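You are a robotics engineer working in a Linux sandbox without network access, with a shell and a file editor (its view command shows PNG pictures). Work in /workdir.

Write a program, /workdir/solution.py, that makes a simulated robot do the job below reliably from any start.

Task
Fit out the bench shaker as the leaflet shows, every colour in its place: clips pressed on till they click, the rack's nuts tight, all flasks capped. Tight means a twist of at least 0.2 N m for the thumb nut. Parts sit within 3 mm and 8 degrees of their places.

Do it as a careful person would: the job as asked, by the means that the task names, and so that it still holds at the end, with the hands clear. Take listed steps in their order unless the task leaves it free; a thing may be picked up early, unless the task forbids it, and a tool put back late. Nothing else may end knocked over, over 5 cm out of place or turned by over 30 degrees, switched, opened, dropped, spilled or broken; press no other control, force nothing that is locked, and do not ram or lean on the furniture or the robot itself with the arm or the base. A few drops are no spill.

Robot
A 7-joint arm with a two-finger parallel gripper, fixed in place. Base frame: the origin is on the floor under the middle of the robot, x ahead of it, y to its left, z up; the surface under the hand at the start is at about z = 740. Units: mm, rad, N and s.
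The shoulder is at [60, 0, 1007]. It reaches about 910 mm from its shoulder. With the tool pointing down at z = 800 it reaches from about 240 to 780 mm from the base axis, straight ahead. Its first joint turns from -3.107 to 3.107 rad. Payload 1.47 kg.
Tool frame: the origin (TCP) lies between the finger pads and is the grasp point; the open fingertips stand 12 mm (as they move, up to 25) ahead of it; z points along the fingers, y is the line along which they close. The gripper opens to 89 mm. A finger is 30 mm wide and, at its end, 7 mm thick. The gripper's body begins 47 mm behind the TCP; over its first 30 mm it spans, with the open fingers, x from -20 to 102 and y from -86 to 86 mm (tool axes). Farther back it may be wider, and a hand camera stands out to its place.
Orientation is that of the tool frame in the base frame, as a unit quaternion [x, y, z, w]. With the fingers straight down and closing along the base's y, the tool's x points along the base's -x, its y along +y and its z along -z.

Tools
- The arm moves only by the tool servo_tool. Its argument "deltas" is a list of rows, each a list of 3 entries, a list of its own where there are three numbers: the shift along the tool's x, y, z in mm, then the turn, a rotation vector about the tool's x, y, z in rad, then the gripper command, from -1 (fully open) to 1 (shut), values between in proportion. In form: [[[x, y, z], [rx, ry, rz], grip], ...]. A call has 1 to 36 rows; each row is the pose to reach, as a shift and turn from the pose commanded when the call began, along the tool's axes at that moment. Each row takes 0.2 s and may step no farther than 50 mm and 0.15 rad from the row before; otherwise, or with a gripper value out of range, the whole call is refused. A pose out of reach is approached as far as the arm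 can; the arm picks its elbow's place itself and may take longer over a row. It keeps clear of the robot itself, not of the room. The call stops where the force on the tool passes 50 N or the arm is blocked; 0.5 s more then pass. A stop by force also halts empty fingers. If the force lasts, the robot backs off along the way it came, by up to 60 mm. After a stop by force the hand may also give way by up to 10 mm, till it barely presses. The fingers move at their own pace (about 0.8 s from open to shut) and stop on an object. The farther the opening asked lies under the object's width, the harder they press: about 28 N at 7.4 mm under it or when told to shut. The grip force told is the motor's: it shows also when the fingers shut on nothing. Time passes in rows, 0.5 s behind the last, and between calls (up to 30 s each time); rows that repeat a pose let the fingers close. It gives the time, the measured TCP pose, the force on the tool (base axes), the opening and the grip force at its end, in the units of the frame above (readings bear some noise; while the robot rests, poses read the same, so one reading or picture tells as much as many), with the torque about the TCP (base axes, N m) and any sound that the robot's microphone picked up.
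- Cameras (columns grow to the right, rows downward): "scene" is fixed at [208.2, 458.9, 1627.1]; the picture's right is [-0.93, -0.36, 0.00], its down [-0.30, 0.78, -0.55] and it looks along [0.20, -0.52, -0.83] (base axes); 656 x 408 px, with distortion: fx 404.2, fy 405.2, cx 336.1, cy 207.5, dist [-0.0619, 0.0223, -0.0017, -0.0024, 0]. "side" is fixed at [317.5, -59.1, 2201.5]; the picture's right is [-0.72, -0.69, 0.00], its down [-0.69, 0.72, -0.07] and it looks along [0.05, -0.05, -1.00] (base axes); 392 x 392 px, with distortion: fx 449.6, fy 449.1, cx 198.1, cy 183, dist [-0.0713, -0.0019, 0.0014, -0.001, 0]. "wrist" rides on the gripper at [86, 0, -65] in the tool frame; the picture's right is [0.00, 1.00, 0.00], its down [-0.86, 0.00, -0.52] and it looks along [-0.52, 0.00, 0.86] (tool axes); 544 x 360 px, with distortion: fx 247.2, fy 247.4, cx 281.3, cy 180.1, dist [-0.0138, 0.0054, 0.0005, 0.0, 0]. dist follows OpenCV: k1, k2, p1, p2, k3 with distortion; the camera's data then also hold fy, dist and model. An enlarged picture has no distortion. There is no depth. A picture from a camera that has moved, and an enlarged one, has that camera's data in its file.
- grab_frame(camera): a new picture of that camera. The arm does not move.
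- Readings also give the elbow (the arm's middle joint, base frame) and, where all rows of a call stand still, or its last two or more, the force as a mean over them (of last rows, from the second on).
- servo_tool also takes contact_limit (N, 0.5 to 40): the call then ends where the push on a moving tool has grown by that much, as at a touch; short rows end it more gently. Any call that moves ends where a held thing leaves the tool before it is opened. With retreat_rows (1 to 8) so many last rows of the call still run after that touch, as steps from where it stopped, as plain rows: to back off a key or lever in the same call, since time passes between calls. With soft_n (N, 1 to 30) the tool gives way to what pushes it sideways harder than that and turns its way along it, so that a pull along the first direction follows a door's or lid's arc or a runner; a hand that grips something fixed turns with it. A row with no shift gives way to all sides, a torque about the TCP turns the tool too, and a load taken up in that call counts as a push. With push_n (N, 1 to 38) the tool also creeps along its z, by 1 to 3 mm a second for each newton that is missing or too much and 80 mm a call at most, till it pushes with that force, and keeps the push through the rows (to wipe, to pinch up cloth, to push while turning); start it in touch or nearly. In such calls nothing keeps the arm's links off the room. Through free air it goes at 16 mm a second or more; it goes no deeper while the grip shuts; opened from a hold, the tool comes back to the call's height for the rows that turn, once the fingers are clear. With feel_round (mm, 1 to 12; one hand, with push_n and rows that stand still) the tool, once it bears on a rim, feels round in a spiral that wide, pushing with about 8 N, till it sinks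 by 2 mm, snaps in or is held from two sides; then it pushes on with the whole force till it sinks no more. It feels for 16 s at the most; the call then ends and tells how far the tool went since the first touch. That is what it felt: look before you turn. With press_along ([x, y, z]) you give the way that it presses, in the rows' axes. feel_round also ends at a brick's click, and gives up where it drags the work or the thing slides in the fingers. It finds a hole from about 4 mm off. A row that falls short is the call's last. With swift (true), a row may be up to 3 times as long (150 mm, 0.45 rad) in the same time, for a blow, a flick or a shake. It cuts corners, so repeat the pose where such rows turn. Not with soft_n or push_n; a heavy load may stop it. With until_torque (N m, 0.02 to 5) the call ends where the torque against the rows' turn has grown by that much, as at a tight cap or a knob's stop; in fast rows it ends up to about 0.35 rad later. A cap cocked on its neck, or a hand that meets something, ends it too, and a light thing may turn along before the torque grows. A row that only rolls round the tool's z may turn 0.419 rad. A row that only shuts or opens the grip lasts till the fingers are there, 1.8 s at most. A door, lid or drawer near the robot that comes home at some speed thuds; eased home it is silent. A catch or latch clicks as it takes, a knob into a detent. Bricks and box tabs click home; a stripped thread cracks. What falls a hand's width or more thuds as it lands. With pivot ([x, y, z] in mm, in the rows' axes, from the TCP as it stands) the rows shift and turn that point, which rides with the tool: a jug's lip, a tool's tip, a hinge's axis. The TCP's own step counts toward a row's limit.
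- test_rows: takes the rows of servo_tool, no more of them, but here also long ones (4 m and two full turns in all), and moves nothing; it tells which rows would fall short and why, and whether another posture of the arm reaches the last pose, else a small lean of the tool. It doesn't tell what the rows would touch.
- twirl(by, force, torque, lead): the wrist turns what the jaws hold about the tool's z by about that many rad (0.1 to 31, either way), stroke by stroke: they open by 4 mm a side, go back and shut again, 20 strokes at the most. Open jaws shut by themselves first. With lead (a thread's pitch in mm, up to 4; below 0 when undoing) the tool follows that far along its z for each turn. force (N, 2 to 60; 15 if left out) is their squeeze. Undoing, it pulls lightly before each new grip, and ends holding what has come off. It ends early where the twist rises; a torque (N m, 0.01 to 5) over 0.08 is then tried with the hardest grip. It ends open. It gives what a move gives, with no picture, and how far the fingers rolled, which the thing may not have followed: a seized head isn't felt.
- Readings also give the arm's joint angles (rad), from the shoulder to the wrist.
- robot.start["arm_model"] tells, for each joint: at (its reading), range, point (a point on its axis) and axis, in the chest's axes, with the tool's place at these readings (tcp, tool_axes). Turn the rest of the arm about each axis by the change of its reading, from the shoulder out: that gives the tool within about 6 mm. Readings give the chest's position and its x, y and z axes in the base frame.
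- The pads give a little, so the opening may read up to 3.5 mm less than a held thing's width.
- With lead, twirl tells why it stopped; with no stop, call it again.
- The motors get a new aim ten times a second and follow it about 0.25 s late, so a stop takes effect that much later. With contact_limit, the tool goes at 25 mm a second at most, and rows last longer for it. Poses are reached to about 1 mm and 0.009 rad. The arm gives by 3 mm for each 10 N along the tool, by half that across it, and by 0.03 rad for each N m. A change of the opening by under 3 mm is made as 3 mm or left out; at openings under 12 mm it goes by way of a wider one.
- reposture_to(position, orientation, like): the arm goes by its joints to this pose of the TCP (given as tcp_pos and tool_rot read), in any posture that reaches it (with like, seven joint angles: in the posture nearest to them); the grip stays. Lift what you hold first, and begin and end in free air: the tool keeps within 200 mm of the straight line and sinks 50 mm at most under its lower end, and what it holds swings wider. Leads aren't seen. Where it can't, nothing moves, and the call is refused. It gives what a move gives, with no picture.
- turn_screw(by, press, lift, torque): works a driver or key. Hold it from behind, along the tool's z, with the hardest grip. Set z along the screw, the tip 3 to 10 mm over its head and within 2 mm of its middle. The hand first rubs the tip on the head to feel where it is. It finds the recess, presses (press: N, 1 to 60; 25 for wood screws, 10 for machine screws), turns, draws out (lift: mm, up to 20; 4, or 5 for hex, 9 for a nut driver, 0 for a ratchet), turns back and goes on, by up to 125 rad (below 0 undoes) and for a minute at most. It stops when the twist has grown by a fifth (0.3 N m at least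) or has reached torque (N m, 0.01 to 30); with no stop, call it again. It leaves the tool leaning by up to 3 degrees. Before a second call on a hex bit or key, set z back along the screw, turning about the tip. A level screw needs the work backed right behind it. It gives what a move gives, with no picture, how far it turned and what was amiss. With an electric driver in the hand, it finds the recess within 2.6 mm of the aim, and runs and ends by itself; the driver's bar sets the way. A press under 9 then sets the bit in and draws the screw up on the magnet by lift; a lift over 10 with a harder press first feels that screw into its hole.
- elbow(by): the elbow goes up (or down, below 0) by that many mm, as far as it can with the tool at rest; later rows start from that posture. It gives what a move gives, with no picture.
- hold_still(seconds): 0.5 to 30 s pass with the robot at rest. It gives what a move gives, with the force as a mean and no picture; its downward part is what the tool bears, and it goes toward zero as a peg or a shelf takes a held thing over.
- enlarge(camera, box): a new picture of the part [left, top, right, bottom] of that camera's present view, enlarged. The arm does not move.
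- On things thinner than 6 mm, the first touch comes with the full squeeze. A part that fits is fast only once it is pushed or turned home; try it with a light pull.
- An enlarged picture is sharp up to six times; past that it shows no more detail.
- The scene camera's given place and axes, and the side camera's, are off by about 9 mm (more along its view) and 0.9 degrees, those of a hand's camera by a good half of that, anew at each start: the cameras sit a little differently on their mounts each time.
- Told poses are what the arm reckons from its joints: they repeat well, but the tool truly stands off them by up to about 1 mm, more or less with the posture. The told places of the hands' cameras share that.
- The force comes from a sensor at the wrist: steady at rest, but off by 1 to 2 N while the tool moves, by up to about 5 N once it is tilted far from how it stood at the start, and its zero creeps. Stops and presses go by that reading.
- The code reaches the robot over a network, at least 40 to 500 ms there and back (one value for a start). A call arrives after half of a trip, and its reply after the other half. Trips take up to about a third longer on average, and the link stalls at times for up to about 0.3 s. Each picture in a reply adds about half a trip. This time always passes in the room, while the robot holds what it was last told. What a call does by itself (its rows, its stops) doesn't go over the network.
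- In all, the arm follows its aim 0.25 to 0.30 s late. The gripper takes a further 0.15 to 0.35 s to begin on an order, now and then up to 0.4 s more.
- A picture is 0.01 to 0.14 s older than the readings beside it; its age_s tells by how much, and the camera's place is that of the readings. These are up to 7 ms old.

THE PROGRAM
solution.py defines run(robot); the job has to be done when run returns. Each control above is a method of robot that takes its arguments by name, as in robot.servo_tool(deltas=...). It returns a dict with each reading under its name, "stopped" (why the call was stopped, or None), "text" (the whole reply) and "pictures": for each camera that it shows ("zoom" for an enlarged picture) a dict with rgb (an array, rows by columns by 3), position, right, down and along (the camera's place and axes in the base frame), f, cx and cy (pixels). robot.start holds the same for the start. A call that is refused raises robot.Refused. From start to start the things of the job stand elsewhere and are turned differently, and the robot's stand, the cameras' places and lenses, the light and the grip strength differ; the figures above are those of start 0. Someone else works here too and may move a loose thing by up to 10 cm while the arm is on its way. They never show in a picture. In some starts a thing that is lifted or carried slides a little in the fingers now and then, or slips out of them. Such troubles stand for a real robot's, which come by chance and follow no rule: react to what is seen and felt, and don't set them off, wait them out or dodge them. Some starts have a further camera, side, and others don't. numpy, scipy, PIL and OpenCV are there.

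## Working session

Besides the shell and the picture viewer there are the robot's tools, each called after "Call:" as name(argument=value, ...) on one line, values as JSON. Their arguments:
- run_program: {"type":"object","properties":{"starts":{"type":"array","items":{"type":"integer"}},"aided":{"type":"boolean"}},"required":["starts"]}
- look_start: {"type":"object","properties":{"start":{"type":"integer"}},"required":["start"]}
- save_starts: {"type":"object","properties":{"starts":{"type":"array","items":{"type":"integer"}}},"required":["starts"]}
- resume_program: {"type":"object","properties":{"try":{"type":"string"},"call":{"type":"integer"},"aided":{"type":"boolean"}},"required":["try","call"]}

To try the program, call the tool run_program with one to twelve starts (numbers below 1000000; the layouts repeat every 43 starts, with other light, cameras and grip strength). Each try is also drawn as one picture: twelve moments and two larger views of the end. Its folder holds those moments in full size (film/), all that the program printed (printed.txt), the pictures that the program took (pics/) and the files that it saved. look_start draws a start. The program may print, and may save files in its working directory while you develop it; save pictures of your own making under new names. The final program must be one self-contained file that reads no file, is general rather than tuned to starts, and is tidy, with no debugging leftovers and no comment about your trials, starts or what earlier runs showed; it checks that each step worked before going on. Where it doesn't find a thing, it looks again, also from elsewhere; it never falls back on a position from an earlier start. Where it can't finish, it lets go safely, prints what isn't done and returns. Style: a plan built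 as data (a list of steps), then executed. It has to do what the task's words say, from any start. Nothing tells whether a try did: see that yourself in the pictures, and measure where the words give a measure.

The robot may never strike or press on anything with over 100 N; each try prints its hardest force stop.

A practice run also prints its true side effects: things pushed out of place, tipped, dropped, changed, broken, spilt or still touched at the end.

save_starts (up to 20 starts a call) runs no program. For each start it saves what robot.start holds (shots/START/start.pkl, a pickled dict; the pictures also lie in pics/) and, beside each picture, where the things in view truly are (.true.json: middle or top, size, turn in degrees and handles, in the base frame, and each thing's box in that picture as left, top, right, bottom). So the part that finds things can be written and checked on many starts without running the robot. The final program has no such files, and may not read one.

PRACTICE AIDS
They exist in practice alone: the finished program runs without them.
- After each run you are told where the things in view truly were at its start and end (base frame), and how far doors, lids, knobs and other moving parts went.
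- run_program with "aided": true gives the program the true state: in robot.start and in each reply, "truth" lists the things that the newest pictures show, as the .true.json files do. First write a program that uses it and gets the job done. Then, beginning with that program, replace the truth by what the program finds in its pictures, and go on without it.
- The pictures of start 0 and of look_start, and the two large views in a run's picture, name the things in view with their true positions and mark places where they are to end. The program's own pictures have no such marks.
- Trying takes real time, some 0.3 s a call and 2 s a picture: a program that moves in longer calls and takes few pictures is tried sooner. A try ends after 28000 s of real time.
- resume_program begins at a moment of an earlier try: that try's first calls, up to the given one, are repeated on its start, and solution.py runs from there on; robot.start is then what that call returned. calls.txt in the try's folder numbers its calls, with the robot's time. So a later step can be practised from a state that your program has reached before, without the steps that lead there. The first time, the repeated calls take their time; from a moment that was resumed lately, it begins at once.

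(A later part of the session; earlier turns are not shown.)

```bash
cd /workdir && cat dev/src/10_geometry* dev/src/20_shapes*
```

```text
"""Fits out the bench shaker as its leaflet shows.

The hand camera finds the shaker, reads the leaflet and locates every part by
fitting edge models to its pictures.  The job is then built as a list of steps
and executed; each step looks before it grips, looks again before it puts down,
and checks its result.  Units are mm, rad, N and s; poses are 4 x 4 matrices.
"""
import itertools
from contextlib import suppress
from dataclasses import dataclass, field
from functools import cached_property, lru_cache

import cv2
import numpy as np
from scipy.ndimage import gaussian_filter1d, maximum_filter
from scipy.optimize import least_squares
from scipy.sparse import coo_matrix
from scipy.sparse.csgraph import dijkstra
from scipy.spatial.transform import Rotation

deg = np.radians
inv = np.linalg.inv
norm = np.linalg.norm


class Trouble(Exception):
    """A step has not worked."""


# ------------------------------------------------------------------ geometry

def pose(at=(0, 0, 0), turn=(0, 0, 0)):
    matrix = np.eye(4)
    matrix[:3, :3] = Rotation.from_rotvec(turn).as_matrix()
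    matrix[:3, 3] = at
    return matrix


def shift(x=0.0, y=0.0, z=0.0):
    return pose((x, y, z))


def spin(angle):
    return pose(turn=(0, 0, angle))


def tip(angle):
    return pose(turn=(0, angle, 0))


def carry(frame, points):
    return np.asarray(points, float) @ frame[:3, :3].T + frame[:3, 3]


def turn_of(frame):
    return Rotation.from_matrix(frame[:3, :3]).as_rotvec()


def yaw_of(frame):
    """The heading of a frame, read from its y axis so that a lean about it does not matter."""
    return np.arctan2(-frame[0, 1], frame[1, 1])


def tilt_between(frame, other):
    return np.arccos(np.clip(frame[:3, 2] @ other[:3, 2], -1, 1))


def heading(angle):
    return np.array([np.cos(angle), np.sin(angle), 0.0])


def wrapped(angle, period=2 * np.pi):
    return (angle + period / 2) % period - period / 2


def block(x, y, z):
    """A box from its three ranges, as centre, half sizes and a flag for 'round'."""
    spans = np.array([x, y, z], float)
    return [*spans.mean(1), *np.ptp(spans, axis=1) / 2, 0]


def drum(radius, z, x=0.0, y=0.0):
    """A cylinder along z, in the same form as a block."""
    return [x, y, np.mean(z), radius, radius, np.ptp(z) / 2, 1]


class Solids:
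    """Blocks and drums placed in the room, for clearance and for lines of sight."""

    def __init__(self, placed):
        pairs = [(frame, solid) for frame, solids in placed for solid in solids]
        self.axes = np.array([frame[:3, :3] for frame, _ in pairs])
        self.centre = np.array([carry(frame, solid[:3]) for frame, solid in pairs])
        self.half = np.array([solid[3:6] for _, solid in pairs])
        self.round = np.array([bool(solid[6]) for _, solid in pairs])
        self.extent = np.einsum('nij,nj->ni', np.abs(self.axes), self.half)

    def distance(self, points, enough=25.0):
        """The least distance from the points to the solids, up to `enough`; below 0 inside."""
        low, high, columns = self.centre - self.extent - enough, self.centre + self.extent + enough, points.T.copy()
        near = np.flatnonzero(((high > columns.min(1)) & (low < columns.max(1))).all(1))
        solid, point = np.nonzero(((columns > low[near, :, None]) & (columns < high[near, :, None])).all(1))
        solid = near[solid]
        local = np.einsum('ni,nij->jn', points[point] - self.centre[solid], self.axes[solid])
        x, y, z = np.abs(local) - self.half[solid].T
        side = np.where(self.round[solid], np.hypot(*local[:2]) - self.half[solid, 0], corner_distance(x, y))
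        return corner_distance(side, z).min(initial=enough)

    def hide(self, points, eye):
        """Which of the points the solids hide from the eye."""
        start, step = (points - self.centre[:, None]) @ self.axes, (eye - points) @ self.axes + 1e-9
        half = np.maximum(self.half - 0.3, 0.05)[:, None]
        cuts = np.stack([(-half - start) / step, (half - start) / step])
        enter, leave = cuts.min(0).max(-1), cuts.max(0).min(-1)
        speed = (step[..., :2] ** 2).sum(-1)
        middle = -(start[..., :2] * step[..., :2]).sum(-1) / speed
        spread = middle ** 2 - ((start[..., :2] ** 2).sum(-1) - half[..., 0] ** 2) / speed
        spread = np.where(self.round[:, None], np.sqrt(spread.clip(0)), np.inf)
        enter, leave = np.maximum(enter, middle - spread), np.minimum(leave, middle + spread)
        return (np.maximum(enter, 0) < np.minimum(leave, 1)).any(0)


def corner_distance(a, b):
    """The signed distance to a solid that ends at two faces, from those to the faces."""
    return np.hypot(a.clip(0), b.clip(0)) + np.maximum(a, b).clip(None, 0)


def skin(solids, step=8.0):
    """Points all over the faces of solids."""
    points = []
    for *centre, half_x, half_y, half_z, is_round in solids:
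        half = np.array([half_x, half_y, half_z])
        for axis in range(3):
            lines = [np.linspace(-1, 1, 2 + (k != axis) * int(2 * half[k] / step)) for k in range(3)]
            unit = np.stack(np.meshgrid(*lines), -1).reshape(-1, 3)
            if is_round:
                unit[:, :2] /= norm(unit[:, :2], axis=1, keepdims=True).clip(1)
            points.append(centre + unit * half)
    return np.unique(np.concatenate(points), axis=0)


class Relief:
    """The height of the topmost surface all over the bench, in square cells."""

    CELL = 2.0

    def __init__(self, points, centre, floor):
        self.corner = centre[:2] - 450 * self.CELL
        heights = np.full((900, 900), floor, np.float32)
        np.maximum.at(heights, self.cells(points), points[:, 2].astype(np.float32))
        self.heights = cv2.morphologyEx(heights, cv2.MORPH_CLOSE, np.ones((3, 3)))

    def cells(self, points):
        index = ((points[..., :2] - self.corner) / self.CELL).round().astype(int).clip(0, 899)
        return index[..., 0], index[..., 1]

    def disc(self, radius):
        return cv2.getStructuringElement(cv2.MORPH_ELLIPSE, (2 * round(radius / self.CELL) + 1,) * 2)

    def highest(self, radius):
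        """For each cell, the highest surface within the radius."""
        return cv2.dilate(self.heights, self.disc(radius))

    def lowest(self, radius):
        return cv2.erode(self.heights, self.disc(radius))


def cheapest_way(costs, axes, first, last):
    """The nodes of the cheapest way through a lattice with these axes and these costs for each mm."""
    numbers = np.arange(costs.size).reshape(costs.shape)
    links = []
    for step in list(itertools.product((-1, 0, 1), repeat=3))[14:]:
        here, there = (tuple(slice(int(k * side > 0), -1 if k * side < 0 else None) for k in step) for side in (-1, 1))
        weights = (costs[here] + costs[there]) * (norm(step @ axes) + 0.5)
        links.append([values[np.isfinite(weights)] for values in (weights, numbers[here], numbers[there])])
    weights, *ends = map(np.concatenate, zip(*links))
    graph = coo_matrix((weights, ends), (costs.size,) * 2)
    totals, onward = dijkstra(graph, False, numbers[tuple(last)], return_predecessors=True)
    nodes = [numbers[tuple(first)]]
    if np.isinf(totals[nodes[0]]):
        raise Trouble('there is no free way')
    while onward[nodes[-1]] >= 0:
        nodes.append(onward[nodes[-1]])
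    return np.transpose(np.unravel_index(nodes, costs.shape))


# ------------------------------------------------------------------ shapes
# An edge is cut into pieces of five points each.  A part's frame stands in the
# middle of its foot, z up; the shaker's lies in the middle of the platform's
# top, x to the back and y to the left.

def piece_steps(pieces):
    return (np.arange(pieces * 5) + 0.5).reshape(pieces, 5, 1) / (pieces * 5)


def rim(radius, z, x=0.0, y=0.0):
    angle = 2 * np.pi * piece_steps(int(np.clip(radius * 1.6, 8, 28)))
    return np.concatenate([x + radius * np.cos(angle), y + radius * np.sin(angle), z + 0 * angle], axis=-1)


def line(start, end, piece=6.0):
    start, end = np.array(start, float), np.array(end, float)
    return start + (end - start) * piece_steps(max(int(norm(end - start) / piece), 1))


def outline(half_x, half_y, z):
    corners = [(half_x, half_y, z), (-half_x, half_y, z), (-half_x, -half_y, z), (half_x, -half_y, z)]
    return [line(corners[k - 1], corners[k], 8.0) for k in range(4)]


@dataclass(eq=False)
class Shape:
    name: str
    solids: list                    # what the hand must keep clear of, and what blocks the view
    marks: list                     # edges that stay where they are from wherever one looks
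    walls: list = ()                # round walls (radius, z, radius, z, x, y), whose outlines show
    plates: list = ()               # plates (half length, half width, z, z), whose outlines show
    domes: list = ()                # round bottoms (radius, z of the centre), whose outlines show
    paint: np.ndarray = None        # points on or in it at which a picture shows its colour
    period: float = 0.0             # the least turn that leaves it unchanged; 0 if it is round
    lying: float = 90.0             # its tilt on its side, in degrees

    def edges(self, eye):
        """All edges, with the outlines of the walls as seen from the eye (given in this frame)."""
        found = list(self.marks)
        for half_x, half_y, low, high in self.plates:
            facing = (eye[0] > half_x, eye[1] > half_y, eye[0] < -half_x, eye[1] < -half_y)
            found += [outline(half_x, half_y, low if facing[k] else high)[k] for k in range(4)]
        for r0, z0, r1, z1, x, y in self.walls:
            away = eye[:2] - (x, y)
            cosine = (r0 + (r1 - r0) / (z1 - z0) * (eye[2] - z0)) / max(norm(away), 1e-6)
            if abs(cosine) < 0.9:
                for side in (-1, 1):
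                    out = heading(np.arctan2(away[1], away[0]) + side * np.arccos(cosine))
                    found.append(line(out * r0 + (x, y, z0), out * r1 + (x, y, z1), 4.0))
        for radius, z in self.domes:
            sight = eye - (0, 0, z)
            frame = shift(z=z) @ spin(np.arctan2(sight[1], sight[0])) @ tip(np.arccos(sight[2] / norm(sight)))
            circle = carry(frame, rim(2 * radius, 0) / 2)
            found.append(circle[circle[:, 2, 2] < z])
        return np.concatenate(found)

    @cached_property
    def corners(self):
        """The corners of the box round it."""
        solids = np.array(self.solids)
        low, high = (solids[:, :3] - solids[:, 3:6]).min(0), (solids[:, :3] + solids[:, 3:6]).max(0)
        return np.array(list(itertools.product(*zip(low, high))))

    @cached_property
    def middle(self):
        return self.corners.mean(0)

    @cached_property
    def skin(self):
        return skin(self.solids)

    @cached_property
    def fine_skin(self):
        return skin(self.solids, Relief.CELL)


SNAP_STUDS = [(-42.0, y) for y in (117.0, 39.0, -39.0, -117.0)]
THREADED_STUDS = [(52.0, y) for y in (93.0, -93.0)]
SOCKETS = [56.0, 28.0, 0.0, -28.0, -56.0]
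TRAY_DEPTH = 69.5                   # of the trays' floors under the platform
BENCH_DEPTH = 73.5
QUARTERS = [spin(k * np.pi / 2) for k in range(4)]

SHAKER = Shape(
    'shaker',
    solids=[block((-85, 85), (-156, 156), (-3.4, 0)), block((-100, 100), (-140, 140), (-BENCH_DEPTH, -20)),
            *[drum(5, (0, 5.8), x, y) for x, y in SNAP_STUDS], *[drum(4, (0, 21.7), x, y) for x, y in THREADED_STUDS]],
    marks=[*[rim(r, z, x, y) for x, y in SNAP_STUDS for r, z in ((5, 5.8), (3.5, 7.3))],
           *[rim(r, z, x, y) for x, y in THREADED_STUDS for r, z in ((4, 21.7), (3, 22.8))]],
    walls=[(4, 2, 4, 20, x, y) for x, y in THREADED_STUDS],
    plates=[(85, 156, -3.4, 0)],
    paint=rim(30, 0)[:, 0], period=2 * np.pi)
BENCH = Shape('bench', solids=[block((-900, 900), (-900, 900), (-200, 0))], marks=[])
TRAY = Shape(
    'tray',
    solids=[block((-160, 160), (-125, 125), (-4, 0)),
            *[block((side * 155, side * 160), (-125, 125), (0, 10)) for side in (-1, 1)],
            *[block((-160, 160), (side * 120, side * 125), (0, 10)) for side in (-1, 1)]],
    marks=[side[2:-2] for side in outline(159.8, 124.8, 9.8)], period=np.pi)
CUP = Shape('cup', solids=[drum(13, (0, 33))], marks=[])
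PEG = Shape('peg', solids=[drum(3, (0, 12))], marks=[])
RACK = Shape(
    'rack',
    solids=[block((-105.8, 105.8), (-16.9, 16.9), (0, 6.2)), block((-69, 69), (-15, 15), (0, 30)),
            *[drum(13.4, (0, 33), x) for x in SOCKETS]],
    marks=[*[rim(4.8, 6.2, x) for x in (-93, 93)], *[rim(r, 33, x) for x in SOCKETS for r in (13.4, 9.6)]],
    plates=[(105.8, 16.9, 0, 6.2)],
    paint=line((-60, 0, 16), (60, 0, 16))[:, 0], period=np.pi)
NUT = Shape(
    'nut',
    solids=[drum(12.85, (29.3, 41.85)), drum(11.6, (30, 43)), drum(8, (0, 28))],
    marks=[rim(11.6, 43), rim(12.85, 41.85), rim(12.85, 29.3), rim(8, 0.3)],
    walls=[(12.85, 29, 12.85, 41, 0, 0), (8, 2, 8, 26, 0, 0)], lying=80.5)
CLIP = Shape(
    'clip',
    solids=[drum(28.6, (0, 7.5)), *[block((side * 26.4, side * 27.6), (-8, 8), (0, 25)) for side in (-1, 1)],
            *[block((-8, 8), (side * 26.4, side * 27.6), (0, 25)) for side in (-1, 1)]],
    marks=[rim(28.6, 7.5), rim(5.6, 7.5), rim(28.6, 0),
           *[carry(quarter, line((r, -7.5, z), (r, 7.5, z), 3.0))
             for quarter in QUARTERS for r, z in ((28.95, 28.7), (30.1, 28.3))]],
    period=np.pi / 2, lying=93.0)
TUBE = Shape(
    'tube',
    solids=[drum(9.5, (79, 98.7)), drum(8.3, (80, 100)), drum(7.9, (7, 80)), drum(5.6, (2.3, 8)), drum(1, (0, 8))],
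    marks=[rim(8.3, 100), rim(9.5, 98.7), rim(9.5, 79)],
    walls=[(9.5, 77, 9.5, 98, 0, 0), (7.9, 36, 7.9, 74, 0, 0)], domes=[(7.9, 7.0)],
    paint=np.concatenate([rim(4, z)[:, 0] for z in (87, 94)]), lying=89.0)
FLASK = Shape(
    'flask',
    solids=[drum(25.5, (0, 6.5)), drum(22, (0, 17)), drum(19.65, (0, 27.2)), drum(14.5, (0, 42.9)),
            drum(12.2, (0, 53)), drum(9.53, (0, 80))],
    marks=[rim(9.53, 80), rim(9.53, 63.2), rim(14.5, 42.9), rim(19.65, 27.2), rim(25.5, 6.5)],
    walls=[(19.65, 27.2, 14.5, 42.9, 0, 0), (9.53, 68, 9.53, 79, 0, 0)],
    paint=rim(17.4, 35)[:, 0], lying=102.0)
CAP = Shape(
    'cap',
    solids=[drum(14.2, (0, 23.4)), drum(12.72, (0, 25))],
    marks=[rim(12.72, 25), rim(14.2, 23.4), rim(14.2, 0), rim(11.6, 0)],
    walls=[(14.2, 1, 14.2, 23, 0, 0)],
    paint=np.concatenate([rim(9, z)[:, 0] for z in (5, 20)]))

# The leaflet's drawing "from above" is the fitted-out platform at a smaller scale.
DRAWING_SCALE = 0.345
DRAWING = Shape(
    'leaflet', solids=[block((-47, 285), (-118, 320), (-60, 0))],
    marks=[DRAWING_SCALE * edge for edge in (
        *[line(piece[0, 0], piece[-1, -1], 20.0) for piece in outline(85, 156, 0)],
        *[rim(20, 0, x, y)[::2] for x, y in SNAP_STUDS], *[rim(12, 0, x, y)[::2] for x, y in THREADED_STUDS])])


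def tip_ahead(opening):
    """How far the fingertips stand ahead of the TCP."""
    return np.sqrt(55.0 ** 2 - (opening / 2 - 8.9) ** 2) - 30.0


def finger_solids(opening):
    """The fingers and their links in the tool frame, the two fingertips first."""
    end, inner = tip_ahead(opening), opening / 2
    links = [((-15, 15), (inner, inner + 7), (end - 12, end)),
             ((-15, 15), (inner, inner + 14), (end - 45, end - 12)),
             ((-16, 16), (inner, inner + 30), (end - 62, end - 44)),
             ((-12, 12), (20, 53 + 0.42 * opening), (end - 90, end - 60))]
    return [block(x, side * np.array(y), z) for x, y, z in links for side in (-1, 1)]


HAND_BODY = [block((-20, 33), (-50, 50), (-90, -47)), block((-38, 38), (-53, 53), (-260, -90)),
             block((-55, -30), (-18, 18), (-119, -81)), block((35, 80), (-6, 6), (-128, -85)),
             block((73, 101), (-15, 15), (-90, -64)), block((80, 108), (-15, 15), (-99, -75))]
WRIST = [drum(105, (-310, -205))]


@lru_cache(maxsize=None)
def hand_skin(opening):
    """Points on the fingertips, on the rest of the hand, and round the wrist."""
    fingers = finger_solids(opening)
    return skin(fingers[:2], 5.0), np.vstack([skin(fingers[2:], 10.0), skin(HAND_BODY, 15.0)]), skin(WRIST, 30.0)
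```

```bash
cd /workdir && cat dev/src/30_vision*
```

```text
# ------------------------------------------------------------------ pictures

def sample(image, pixels):
    """The image's values at pixel positions of any shape."""
    flat = pixels.reshape(-1, 2).astype(np.float32)
    grid = np.concatenate([flat, np.zeros((1024 - len(flat) % 1024, 2), np.float32)]).reshape(-1, 1024, 2)
    values = cv2.remap(image, grid, None, cv2.INTER_LINEAR).reshape(-1, image.shape[2])
    return values[:len(flat)].reshape(*pixels.shape[:-1], image.shape[2])


def edge_field(image, blur):
    """Per pixel the edge's direction as a double angle; its length nears 1 on clear edges of any contrast."""
    smooth = cv2.GaussianBlur(image, (0, 0), blur)
    gx, gy = (cv2.Sobel(smooth, cv2.CV_32F, *order, scale=1 / 8) for order in ((1, 0), (0, 1)))
    xx, yy, xy = ((a * b).mean(-1) for a, b in ((gx, gx), (gy, gy), (gx, gy)))
    floor = max(6 * np.median(xx + yy), 0.05)
    return np.dstack([xx - yy, 2 * xy]) / (xx + yy + floor)[..., None], np.sqrt(floor)


def normals_of(pixels):
    """The unit normals at the points of edge pieces in a picture."""
    along = np.gradient(pixels, axis=-2)
    along /= norm(along, axis=-1, keepdims=True) + 1e-9
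    return np.stack([along[..., 1], -along[..., 0]], axis=-1)


def double_angle(normals):
    return np.stack([normals[..., 0] ** 2 - normals[..., 1] ** 2, 2 * normals[..., 0] * normals[..., 1]], axis=-1)


def camera_pose(picture):
    axes = Rotation.from_matrix(np.transpose([picture[key] for key in ('right', 'down', 'along')]))
    return pose(picture['position'], axes.as_rotvec())


class View:
    """A picture of the hand camera with the poses of camera and tool."""

    def __init__(self, picture, tool, opening, mount_error):
        self.rgb = picture['rgb'].astype(np.float32)
        self.focal, self.centre = picture['f'], np.array([picture['cx'], picture['cy']])
        self.camera = camera_pose(picture) @ mount_error
        self.tool = tool
        self.hand = (tool, finger_solids(opening))
        self.fields = {}

    @property
    def eye(self):
        return self.camera[:3, 3]

    def project(self, points):
        local = (points - self.eye) @ self.camera[:3, :3]
        return self.centre + self.focal * local[..., :2] / local[..., 2:].clip(1.0)

    def scale(self, point):
        """Pixels per mm at a point."""
        return self.focal / max((point - self.eye) @ self.camera[:3, 2], 1.0)

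    def shows(self, points, obstacles):
        pixels = self.project(points)
        shown = self.frames(pixels)
        shown[shown] = ~Solids([self.hand, *obstacles]).hide(points[shown], self.eye)
        return shown

    def frames(self, pixels):
        return ((pixels > 3) & (pixels < np.array(self.rgb.shape[1::-1]) - 4)).all(-1)

    def field(self, blur):
        if blur not in self.fields:
            self.fields[blur] = edge_field(self.rgb, blur)
        return self.fields[blur]


@dataclass(eq=False)
class Thing:
    shape: Shape
    pose: np.ndarray
    colour: str = ''
    quality: float = 0.0                            # how well its edges met the last pictures, up to 1
    riders: list = field(default_factory=list)      # what is mounted on it

    @property
    def at(self):
        return self.pose[:3, 3]

    @property
    def middle(self):
        return carry(self.pose, self.shape.middle)

    @property
    def body(self):
        return self.pose, self.shape.solids

    def move(self, new_pose):
        for rider in self.riders:
            rider.move(new_pose @ inv(self.pose) @ rider.pose)
        self.pose = new_pose

    def __str__(self):
        return f'{self.colour} {self.shape.name}'.strip()


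def best_first(things):
    return sorted(things, key=lambda thing: -thing.quality)


def visible_edges(thing, view, obstacles, anywhere=False):
    """The edge pieces of the thing and its riders that the view should show, in the thing's frame.

    With `anywhere`, only what the thing hides of itself is left out.
    """
    group = [thing, *thing.riders]
    edges = np.concatenate([carry(one.pose, one.shape.edges(carry(inv(one.pose), view.eye))) for one in group])
    run, sight = edges[:, 4] - edges[:, 0], edges[:, 2] - view.eye
    edges = edges[norm(np.cross(run, sight), axis=1) > 0.3 * norm(run, axis=1) * norm(sight, axis=1)]
    ends, bodies = edges[:, ::4].reshape(-1, 3), [*(one.body for one in group), *obstacles]
    shown = ~Solids(bodies).hide(ends, view.eye) if anywhere else view.shows(ends, bodies)
    return carry(inv(thing.pose), edges[shown.reshape(-1, 2).all(1)])


def agreement(thing, view, edges, poses, slack):
    """For each of the poses, how well each edge piece lies on an edge of the picture, give or take the slack."""
    blur = max(round(slack * view.scale(thing.at), 1), 1.2)
    wanted = double_angle(normals_of(view.project(carry(thing.pose, edges))))[:, 1:4:2]
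    points = np.einsum('kij,npj->knpi', poses[:, :3, :3], edges[:, 1:4:2], optimize=True) + poses[:, None, None, :3, 3]
    return (sample(view.field(blur)[0], view.project(points)) * wanted).sum(-1).mean(-1)


def edge_equations(view, points, tolerance):
    """Looks across each edge piece for the picture's edge.

    Returns by how many pixels it lies off, a weight, the piece's middle, and
    the pixels gained for each mm by which the piece moves.
    """
    pixels = view.project(points)
    normals = normals_of(pixels)
    steps = np.arange(-np.ceil(2.5 * tolerance) - 3, np.ceil(2.5 * tolerance) + 3.1, 0.5)
    profile = sample(view.rgb, pixels[:, :, None] + normals[:, :, None] * steps[:, None]).mean(1)
    slope = 2 * np.sqrt((gaussian_filter1d(profile, 1.8, axis=1, order=1, mode='nearest') ** 2).mean(-1))
    before, here, after = slope[:, :-2], slope[:, 1:-1], slope[:, 2:]
    offsets = steps[1:-1] + 0.25 * (before - after) / np.minimum(before - 2 * here + after, -1e-9)
    peak = (here > before) & (here >= after)
    strength = here ** 2 / (here ** 2 + view.field(1.2)[1] ** 2)
    merit = np.where(peak, strength * np.exp(-0.5 * (np.where(peak, offsets, 0) / tolerance) ** 2), 0)
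    best = np.arange(len(points)), merit.argmax(1)
    middle, normal = points[:, 2], normals[:, 2]
    local = (middle - view.eye) @ view.camera[:3, :3]
    depth = local[:, 2:]
    gain = np.hstack([normal, -(normal * local[:, :2]).sum(1, keepdims=True) / depth]) * view.focal / depth
    return np.where(peak[best], offsets[best], 0), merit[best], middle, gain @ view.camera[:3, :3].T


def motion_gain(frame, points, gain):
    """Pixels gained for a shift and a turn of the points in the given frame."""
    return np.hstack([gain @ frame[:3, :3], np.cross(points - frame[:3, 3], gain) @ frame[:3, :3]])


def try_offsets(thing, views, obstacles, frame, offsets, step):
    """Moves the thing by that one of the offsets (shift and turn in the frame) that suits the views best."""
    moves = np.tile(np.eye(4), (len(offsets), 1, 1))
    moves[:, :3, :3], moves[:, :3, 3] = Rotation.from_rotvec(offsets[:, 3:]).as_matrix(), offsets[:, :3]
    poses = frame @ moves @ inv(frame) @ thing.pose
    score = -1e-6 * norm(offsets, axis=1)
    for view in views:
        edges = visible_edges(thing, view, obstacles)
        if len(edges):
            score = score + agreement(thing, view, edges, poses, step / 2).sum(1)
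    thing.move(poses[score.argmax()])


def grid(*ranges):
    """All combinations of six (extent, step) ranges about zero; 0 stands for no range."""
    axes = [np.arange(-round(r[0] / r[1]), round(r[0] / r[1]) + 1) * r[1] if r else [0.0] for r in ranges]
    return np.stack(np.meshgrid(*axes), axis=-1).reshape(-1, 6)


def refine(thing, views, obstacles, spread, frame=None, tolerances=(1.2, 0.8, 0.5, 0.35, 0.25, 0.25)):
    """Fits the thing's pose to the views; `spread` tells how far it may shift and turn in the frame.

    Returns the number of edge pieces that the fit rests on.
    """
    frame = thing.pose if frame is None else frame
    spread = np.maximum(spread, 1e-6)
    seat, change = inv(frame) @ thing.pose, np.zeros(6)
    seen = [(view, edges) for view in views if len(edges := visible_edges(thing, view, obstacles))]
    for tolerance in tolerances:
        normal, pull = np.diag(spread ** -2.0), -change / spread ** 2
        for view, edges in seen:
            scale = view.scale(thing.at)
            offset, weight, points, gain = edge_equations(view, carry(thing.pose, edges), max(tolerance * scale, 0.8))
            gain = motion_gain(frame @ pose(change[:3]), points, gain)
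            weight = weight / (0.4 ** 2 + (0.2 * scale) ** 2)
            normal, pull = normal + gain.T @ (gain * weight[:, None]), pull + gain.T @ (offset * weight)
        change = change + np.linalg.solve(normal, pull)
        thing.move(frame @ pose(change[:3], change[3:]) @ seat)
    scores = [agreement(thing, view, edges, thing.pose[None], 0.5 * (len(views) > 1))[0] for view, edges in seen]
    thing.quality = float(np.concatenate([np.zeros(6), *scores]).mean())
    return sum(map(len, scores))


def calibrate(shaker, views):
    """Fits the shaker and the error of the camera's mount together; corrects the views and returns that error."""
    sightings = []
    for view in views:
        alone = Thing(SHAKER, shaker.pose)
        try_offsets(alone, [view], [], alone.pose, grid((24, 2), (24, 2), (16, 4), 0, 0, (0.02, 0.02)), 3.0)
        refine(alone, [view], [], [6, 6, 6, 0.02, 0.02, 0.02], tolerances=(3, 2, 1.5, 1, 0.7, 0.5))
        if alone.quality > 0.5:
            edges = visible_edges(alone, view, [])
            offset, weight, _, _ = edge_equations(view, carry(alone.pose, edges), 0.8)
            pixels = view.project(carry(alone.pose, edges))
            normal = normals_of(pixels)[:, 2]
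            sightings.append((view, edges[:, 2], pixels[:, 2] + normal * offset[:, None],
                              normal * np.sqrt(weight)[:, None] / 0.4))
    if len(sightings) < 4:
        raise Trouble('too few pictures show the shaker')
    # Unknown: the shaker's place and heading, the mount's error, and the arm's own small error in each view.
    spread = np.array([30, 30, 15, 0.1] + [7] * 3 + [0.012] * 3 + ([0.3] * 3 + [0.0012] * 3) * len(sightings))

    def unpack(scaled):
        values = scaled * spread
        return (shaker.pose @ pose(values[:3], (0, 0, values[3])),
                *[pose(six[:3], six[3:]) for six in values[4:].reshape(-1, 6)])

    def misfit(scaled):
        place, error, *wobbles = unpack(scaled)
        return np.concatenate([scaled] + [
            ((view.project(carry(view.camera @ inv(view.camera @ error @ wobble) @ place, points)) - seen) * normal).sum(1)
            for (view, points, seen, normal), wobble in zip(sightings, wobbles)])

    place, error, *_ = unpack(least_squares(misfit, np.zeros(len(spread)), max_nfev=6).x)
    shaker.move(place)
    for view in views:
        view.camera = view.camera @ error
    return error


def search(shape, views, centre, extent, cell, count):
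    """The likeliest upright poses of a shape whose foot is level with `centre`, within `extent` of it."""
    steps = np.arange(-round(extent / cell), round(extent / cell) + 1) * cell
    ground = np.stack([*np.meshgrid(steps, steps), np.zeros((len(steps),) * 2)], axis=-1) + centre
    tops = shape.edges(np.array([0, 0, 1e4]))
    tops = tops[~Solids([(np.eye(4), shape.solids)]).hide(tops[:, 2], np.array([0, 0, 150.0]))]
    levels = (tops[:, 0, 2] / 3).round()
    reach = norm(tops[..., :2], axis=-1).max()
    size = int(reach / cell) + 2
    yaws = np.arange(0, min(shape.period, np.pi), 2.5 * cell / reach) if shape.period else [0.0]
    scores = np.zeros((len(yaws), len(steps), len(steps)), np.float32)
    for level in np.unique(levels):
        edges = tops[levels == level]
        plan_field = 0
        for view in views:
            blurred = cv2.GaussianBlur(view.rgb, (0, 0), max(0.4 * cell * view.scale(centre), 0.5))
            pixels = view.project(ground + (0, 0, edges[..., 2].mean()))
            framed = view.frames(pixels)
            if framed.any():
                plan = cv2.remap(blurred, pixels.astype(np.float32), None, cv2.INTER_LINEAR, None, cv2.BORDER_REFLECT)
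                plan_field = plan_field + edge_field(plan, 0.9)[0] * framed[..., None].astype(np.float32)
        if np.isscalar(plan_field):
            return []
        for score, yaw in zip(scores, yaws):
            flat = carry(spin(yaw), edges)[..., :2] / cell
            kernel = np.zeros((2 * size + 1, 2 * size + 1, 2), np.float32)
            column, row = (flat.reshape(-1, 2).round().astype(int) + size).T
            np.add.at(kernel, (row, column), double_angle(normals_of(flat)).reshape(-1, 2))
            for k in range(2):
                score += cv2.filter2D(plan_field[..., k], -1, kernel[..., k], borderType=cv2.BORDER_CONSTANT)
    best = scores.max(0)
    rows, columns = np.nonzero(best == maximum_filter(best, int(14 / cell) | 1))
    order = np.argsort(-best[rows, columns])[:count]
    return [pose(ground[row, column], (0, 0, yaws[scores[:, row, column].argmax()]))
            for row, column in zip(rows[order], columns[order])]


def resting_places(shape, relief, centre, extent):
    """Yields each attitude in which a shape can lie near `centre`, with the places of its middle where it can."""
    points = skin(shape.solids, 4.0) - shape.middle
    radius = norm(points, axis=1).max()
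    step = np.clip(np.degrees(3.5 / radius), 5, 12)
    tilts = np.arange(shape.lying % (1.5 * step), 175, 1.5 * step)
    tilts = deg([0, *tilts[tilts > 5], 180])
    spins = np.arange(0, shape.period, shape.period / (4 if radius < 50 else 2)) if shape.period else [0.0]
    inner, border = round(extent / relief.CELL), int(radius / relief.CELL) + 1
    steps = np.arange(-inner - border, inner + border + 1) * relief.CELL
    plan = np.stack(np.meshgrid(steps, steps, indexing='ij'), axis=-1) + centre[:2]
    ground, size = relief.heights[relief.cells(plan)], 2 * inner + 1
    plan = plan[border:-border, border:-border]

    def height(attitude):
        turned = carry(attitude, points)
        turned = turned[np.argsort(turned[:, 2])]
        flat = turned[:, :2] * (1 - 3 / norm(turned[:, :2], axis=1, keepdims=True).clip(3))
        cells = (flat / relief.CELL).round().astype(int) + border
        lowest = np.unique((cells // 2) @ (1000, 1), return_index=True)[1]
        found = np.zeros((size, size), np.float32)
        for (row, column), depth in zip(cells[lowest], turned[lowest, 2].tolist()):
            np.maximum(found, ground[row:row + size, column:column + size] - depth, out=found)
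        return found

    for own_turn, azimuth in itertools.product(spins, deg(np.arange(0, 359, step))):
        attitudes = [spin(azimuth) @ tip(tilt) @ spin(own_turn) for tilt in tilts]
        heights = np.array([height(attitude) for attitude in attitudes])
        for k, attitude in enumerate(attitudes):
            repeated = k in (0, len(tilts) - 1) and (own_turn > 0 or azimuth > shape.period)
            stable = heights[k] <= heights[max(k - 1, 0):k + 2].min(0)
            if stable.any() and not repeated:
                yield attitude, np.column_stack([plan[stable], heights[k][stable]])


def search_fallen(shape, views, centre, rests, count):
    """The likeliest poses of a shape among its resting places."""
    found = []
    for attitude, places in rests:
        model = Thing(shape, pose(centre) @ attitude @ pose(-shape.middle))
        edges = [carry(model.pose, visible_edges(model, view, [], anywhere=True)) - centre for view in views]
        pieces = sum(map(len, edges))
        for stride, kept in ((pieces // 40 + 1, 300), (1, 12)):
            votes = np.zeros(len(places))
            for view, seen in zip(views, edges):
                wanted = double_angle(normals_of(view.project(seen[::stride] + centre)))[:, 2]
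                field = view.field(max(round(view.scale(centre), 1), 1.2))[0]
                votes += (sample(field, view.project(seen[::stride, 2] + places[:, None])) * wanted).sum((1, 2))
            order = np.argsort(-votes)[:kept]
            places, votes = places[order], votes[order]
        found += [(vote / (pieces + 20), place, attitude) for vote, place in zip(votes, places)]
    chosen = []
    for _, place, attitude in sorted(found, key=lambda one: -one[0]):
        if all(norm(place - other) > 8 or tilt_between(attitude, its) > deg(25) for other, its in chosen):
            chosen.append((place, attitude))
            if len(chosen) == count:
                break
    return [pose(place) @ attitude @ pose(-shape.middle) for place, attitude in chosen]


def colour_of(thing, views, obstacles):
    """The median colour of the thing's painted points."""
    points = carry(thing.pose, thing.shape.paint)
    seen = [sample(view.rgb, view.project(points))[view.shows(points, obstacles)] for view in views]
    seen = np.concatenate(seen)
    return np.median(seen, axis=0) if len(seen) else np.zeros(3)


def turn_hollow_to_foot(cap, views, obstacles):
    """A cap's edges fit almost as well the wrong way round; its open end is darker inside than at the lip."""
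    evidence = 0.0
    for view, (height, sign) in itertools.product(views, ((-0.2, 1), (25.2, -1))):
        inside, lip = (carry(cap.pose, np.vstack([rim(radius, height)[:, 0] for radius in radii]))
                       for radii in ((3, 6, 8, 10), (12.8,)))
        if view.shows(inside, [cap.body, *obstacles]).mean() > 0.7:
            dark, bright = (np.percentile(sample(view.rgb, view.project(points)).max(-1), share) + 3
                            for points, share in ((inside, 20), (lip, 50)))
            facing = abs(cap.pose[:3, 2] @ (view.eye - cap.middle)) / norm(view.eye - cap.middle)
            evidence += sign * facing * (np.log(bright / dark) - 0.4)
            note('hollow', sign, round(facing, 2), round(np.log(bright / dark), 2))
    if evidence < -0.15:
        cap.move(cap.pose @ pose(2 * CAP.middle, (np.pi, 0, 0)))


HUES = {'red': 3, 'orange': 23, 'yellow': 44, 'green': 138, 'teal': 177, 'blue': 216, 'purple': 266, 'pink': 345}
TUBE_COLOURS = ('white', 'black', 'orange', 'purple', 'pink')
FLASK_COLOURS = ('red', 'yellow', 'green', 'blue')


def colour_name(rgb, dark_grey, choices):
    """Which of the choices the colour is, or ''; `dark_grey` is the platform's colour in the same light."""
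    hue, saturation, value = cv2.cvtColor(np.float32([[rgb / dark_grey]]), cv2.COLOR_RGB2HSV)[0, 0]
    if saturation < 0.21:
        name = 'white' if value > 1.7 else 'black'
        return name if name in choices else ''
    miss, name = min((abs(wrapped(hue - HUES[name], 360)), name) for name in choices if name in HUES)
    return name if miss < 28 else ''


def find_drawing(view):
    """The leaflet's drawing from above, a dark four-cornered patch on paper; None if the view does not show it."""
    bright = cv2.GaussianBlur(view.rgb, (0, 0), 0.7).max(-1)
    paper = cv2.morphologyEx(bright, cv2.MORPH_CLOSE, np.ones((int(view.focal / 3.5) | 1,) * 2))
    lens = np.array([[view.focal, 0, view.centre[0]], [0, view.focal, view.centre[1]], [0, 0, 1]])
    corners = DRAWING_SCALE * np.array([(85, 156, 0), (85, -156, 0), (-85, -156, 0), (-85, 156, 0)], float)
    found = []
    for contour in cv2.findContours(np.uint8(bright < 0.5 * paper), cv2.RETR_LIST, cv2.CHAIN_APPROX_NONE)[0]:
        hull = cv2.convexHull(contour)
        quad = cv2.approxPolyDP(hull, 0.03 * cv2.arcLength(hull, True), True)[:, 0].astype(float)
        if len(quad) != 4 or cv2.contourArea(hull) < (view.focal / 12) ** 2:
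            continue
        for first in range(4):
            _, turns, places, _ = cv2.solvePnPGeneric(corners, np.roll(quad, first, 0), lens, None,
                                                      flags=cv2.SOLVEPNP_IPPE)
            for turn, place in zip(turns, places):
                drawing = Thing(DRAWING, view.camera @ pose(place.ravel(), turn.ravel()))
                if drawing.pose[2, 0] > 0.6 and drawing.pose[2, 2] > 0 and abs(drawing.pose[2, 1]) < 0.2:
                    refine(drawing, [view], [], [15, 15, 15, 0.1, 0.1, 0.1], tolerances=(2.5, 1.5, 1, 0.6, 0.4))
                    found.append(drawing)
    return max((drawing for drawing in found if drawing.quality > 0.55), key=lambda one: one.quality, default=None)


def read_drawing(drawing, view):
    """The colours of the tubes and of the flasks from left to right; None unless each shows once."""
    def ink(x, y, radius):
        points = carry(drawing.pose, DRAWING_SCALE * rim(radius, 0, x, y)[:, 0])
        return np.median(sample(view.rgb, view.project(points)), axis=0)

    paper = ink(0, -190, 8)
    tubes = [colour_name(ink(THREADED_STUDS[0][0], y, 3), paper / 3.5, TUBE_COLOURS) for y in SOCKETS]
    flasks = [colour_name(ink(x, y, 7), paper / 3.5, FLASK_COLOURS) for x, y in SNAP_STUDS]
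    return (tubes, flasks) if set(tubes) == set(TUBE_COLOURS) and set(flasks) == set(FLASK_COLOURS) else None
```

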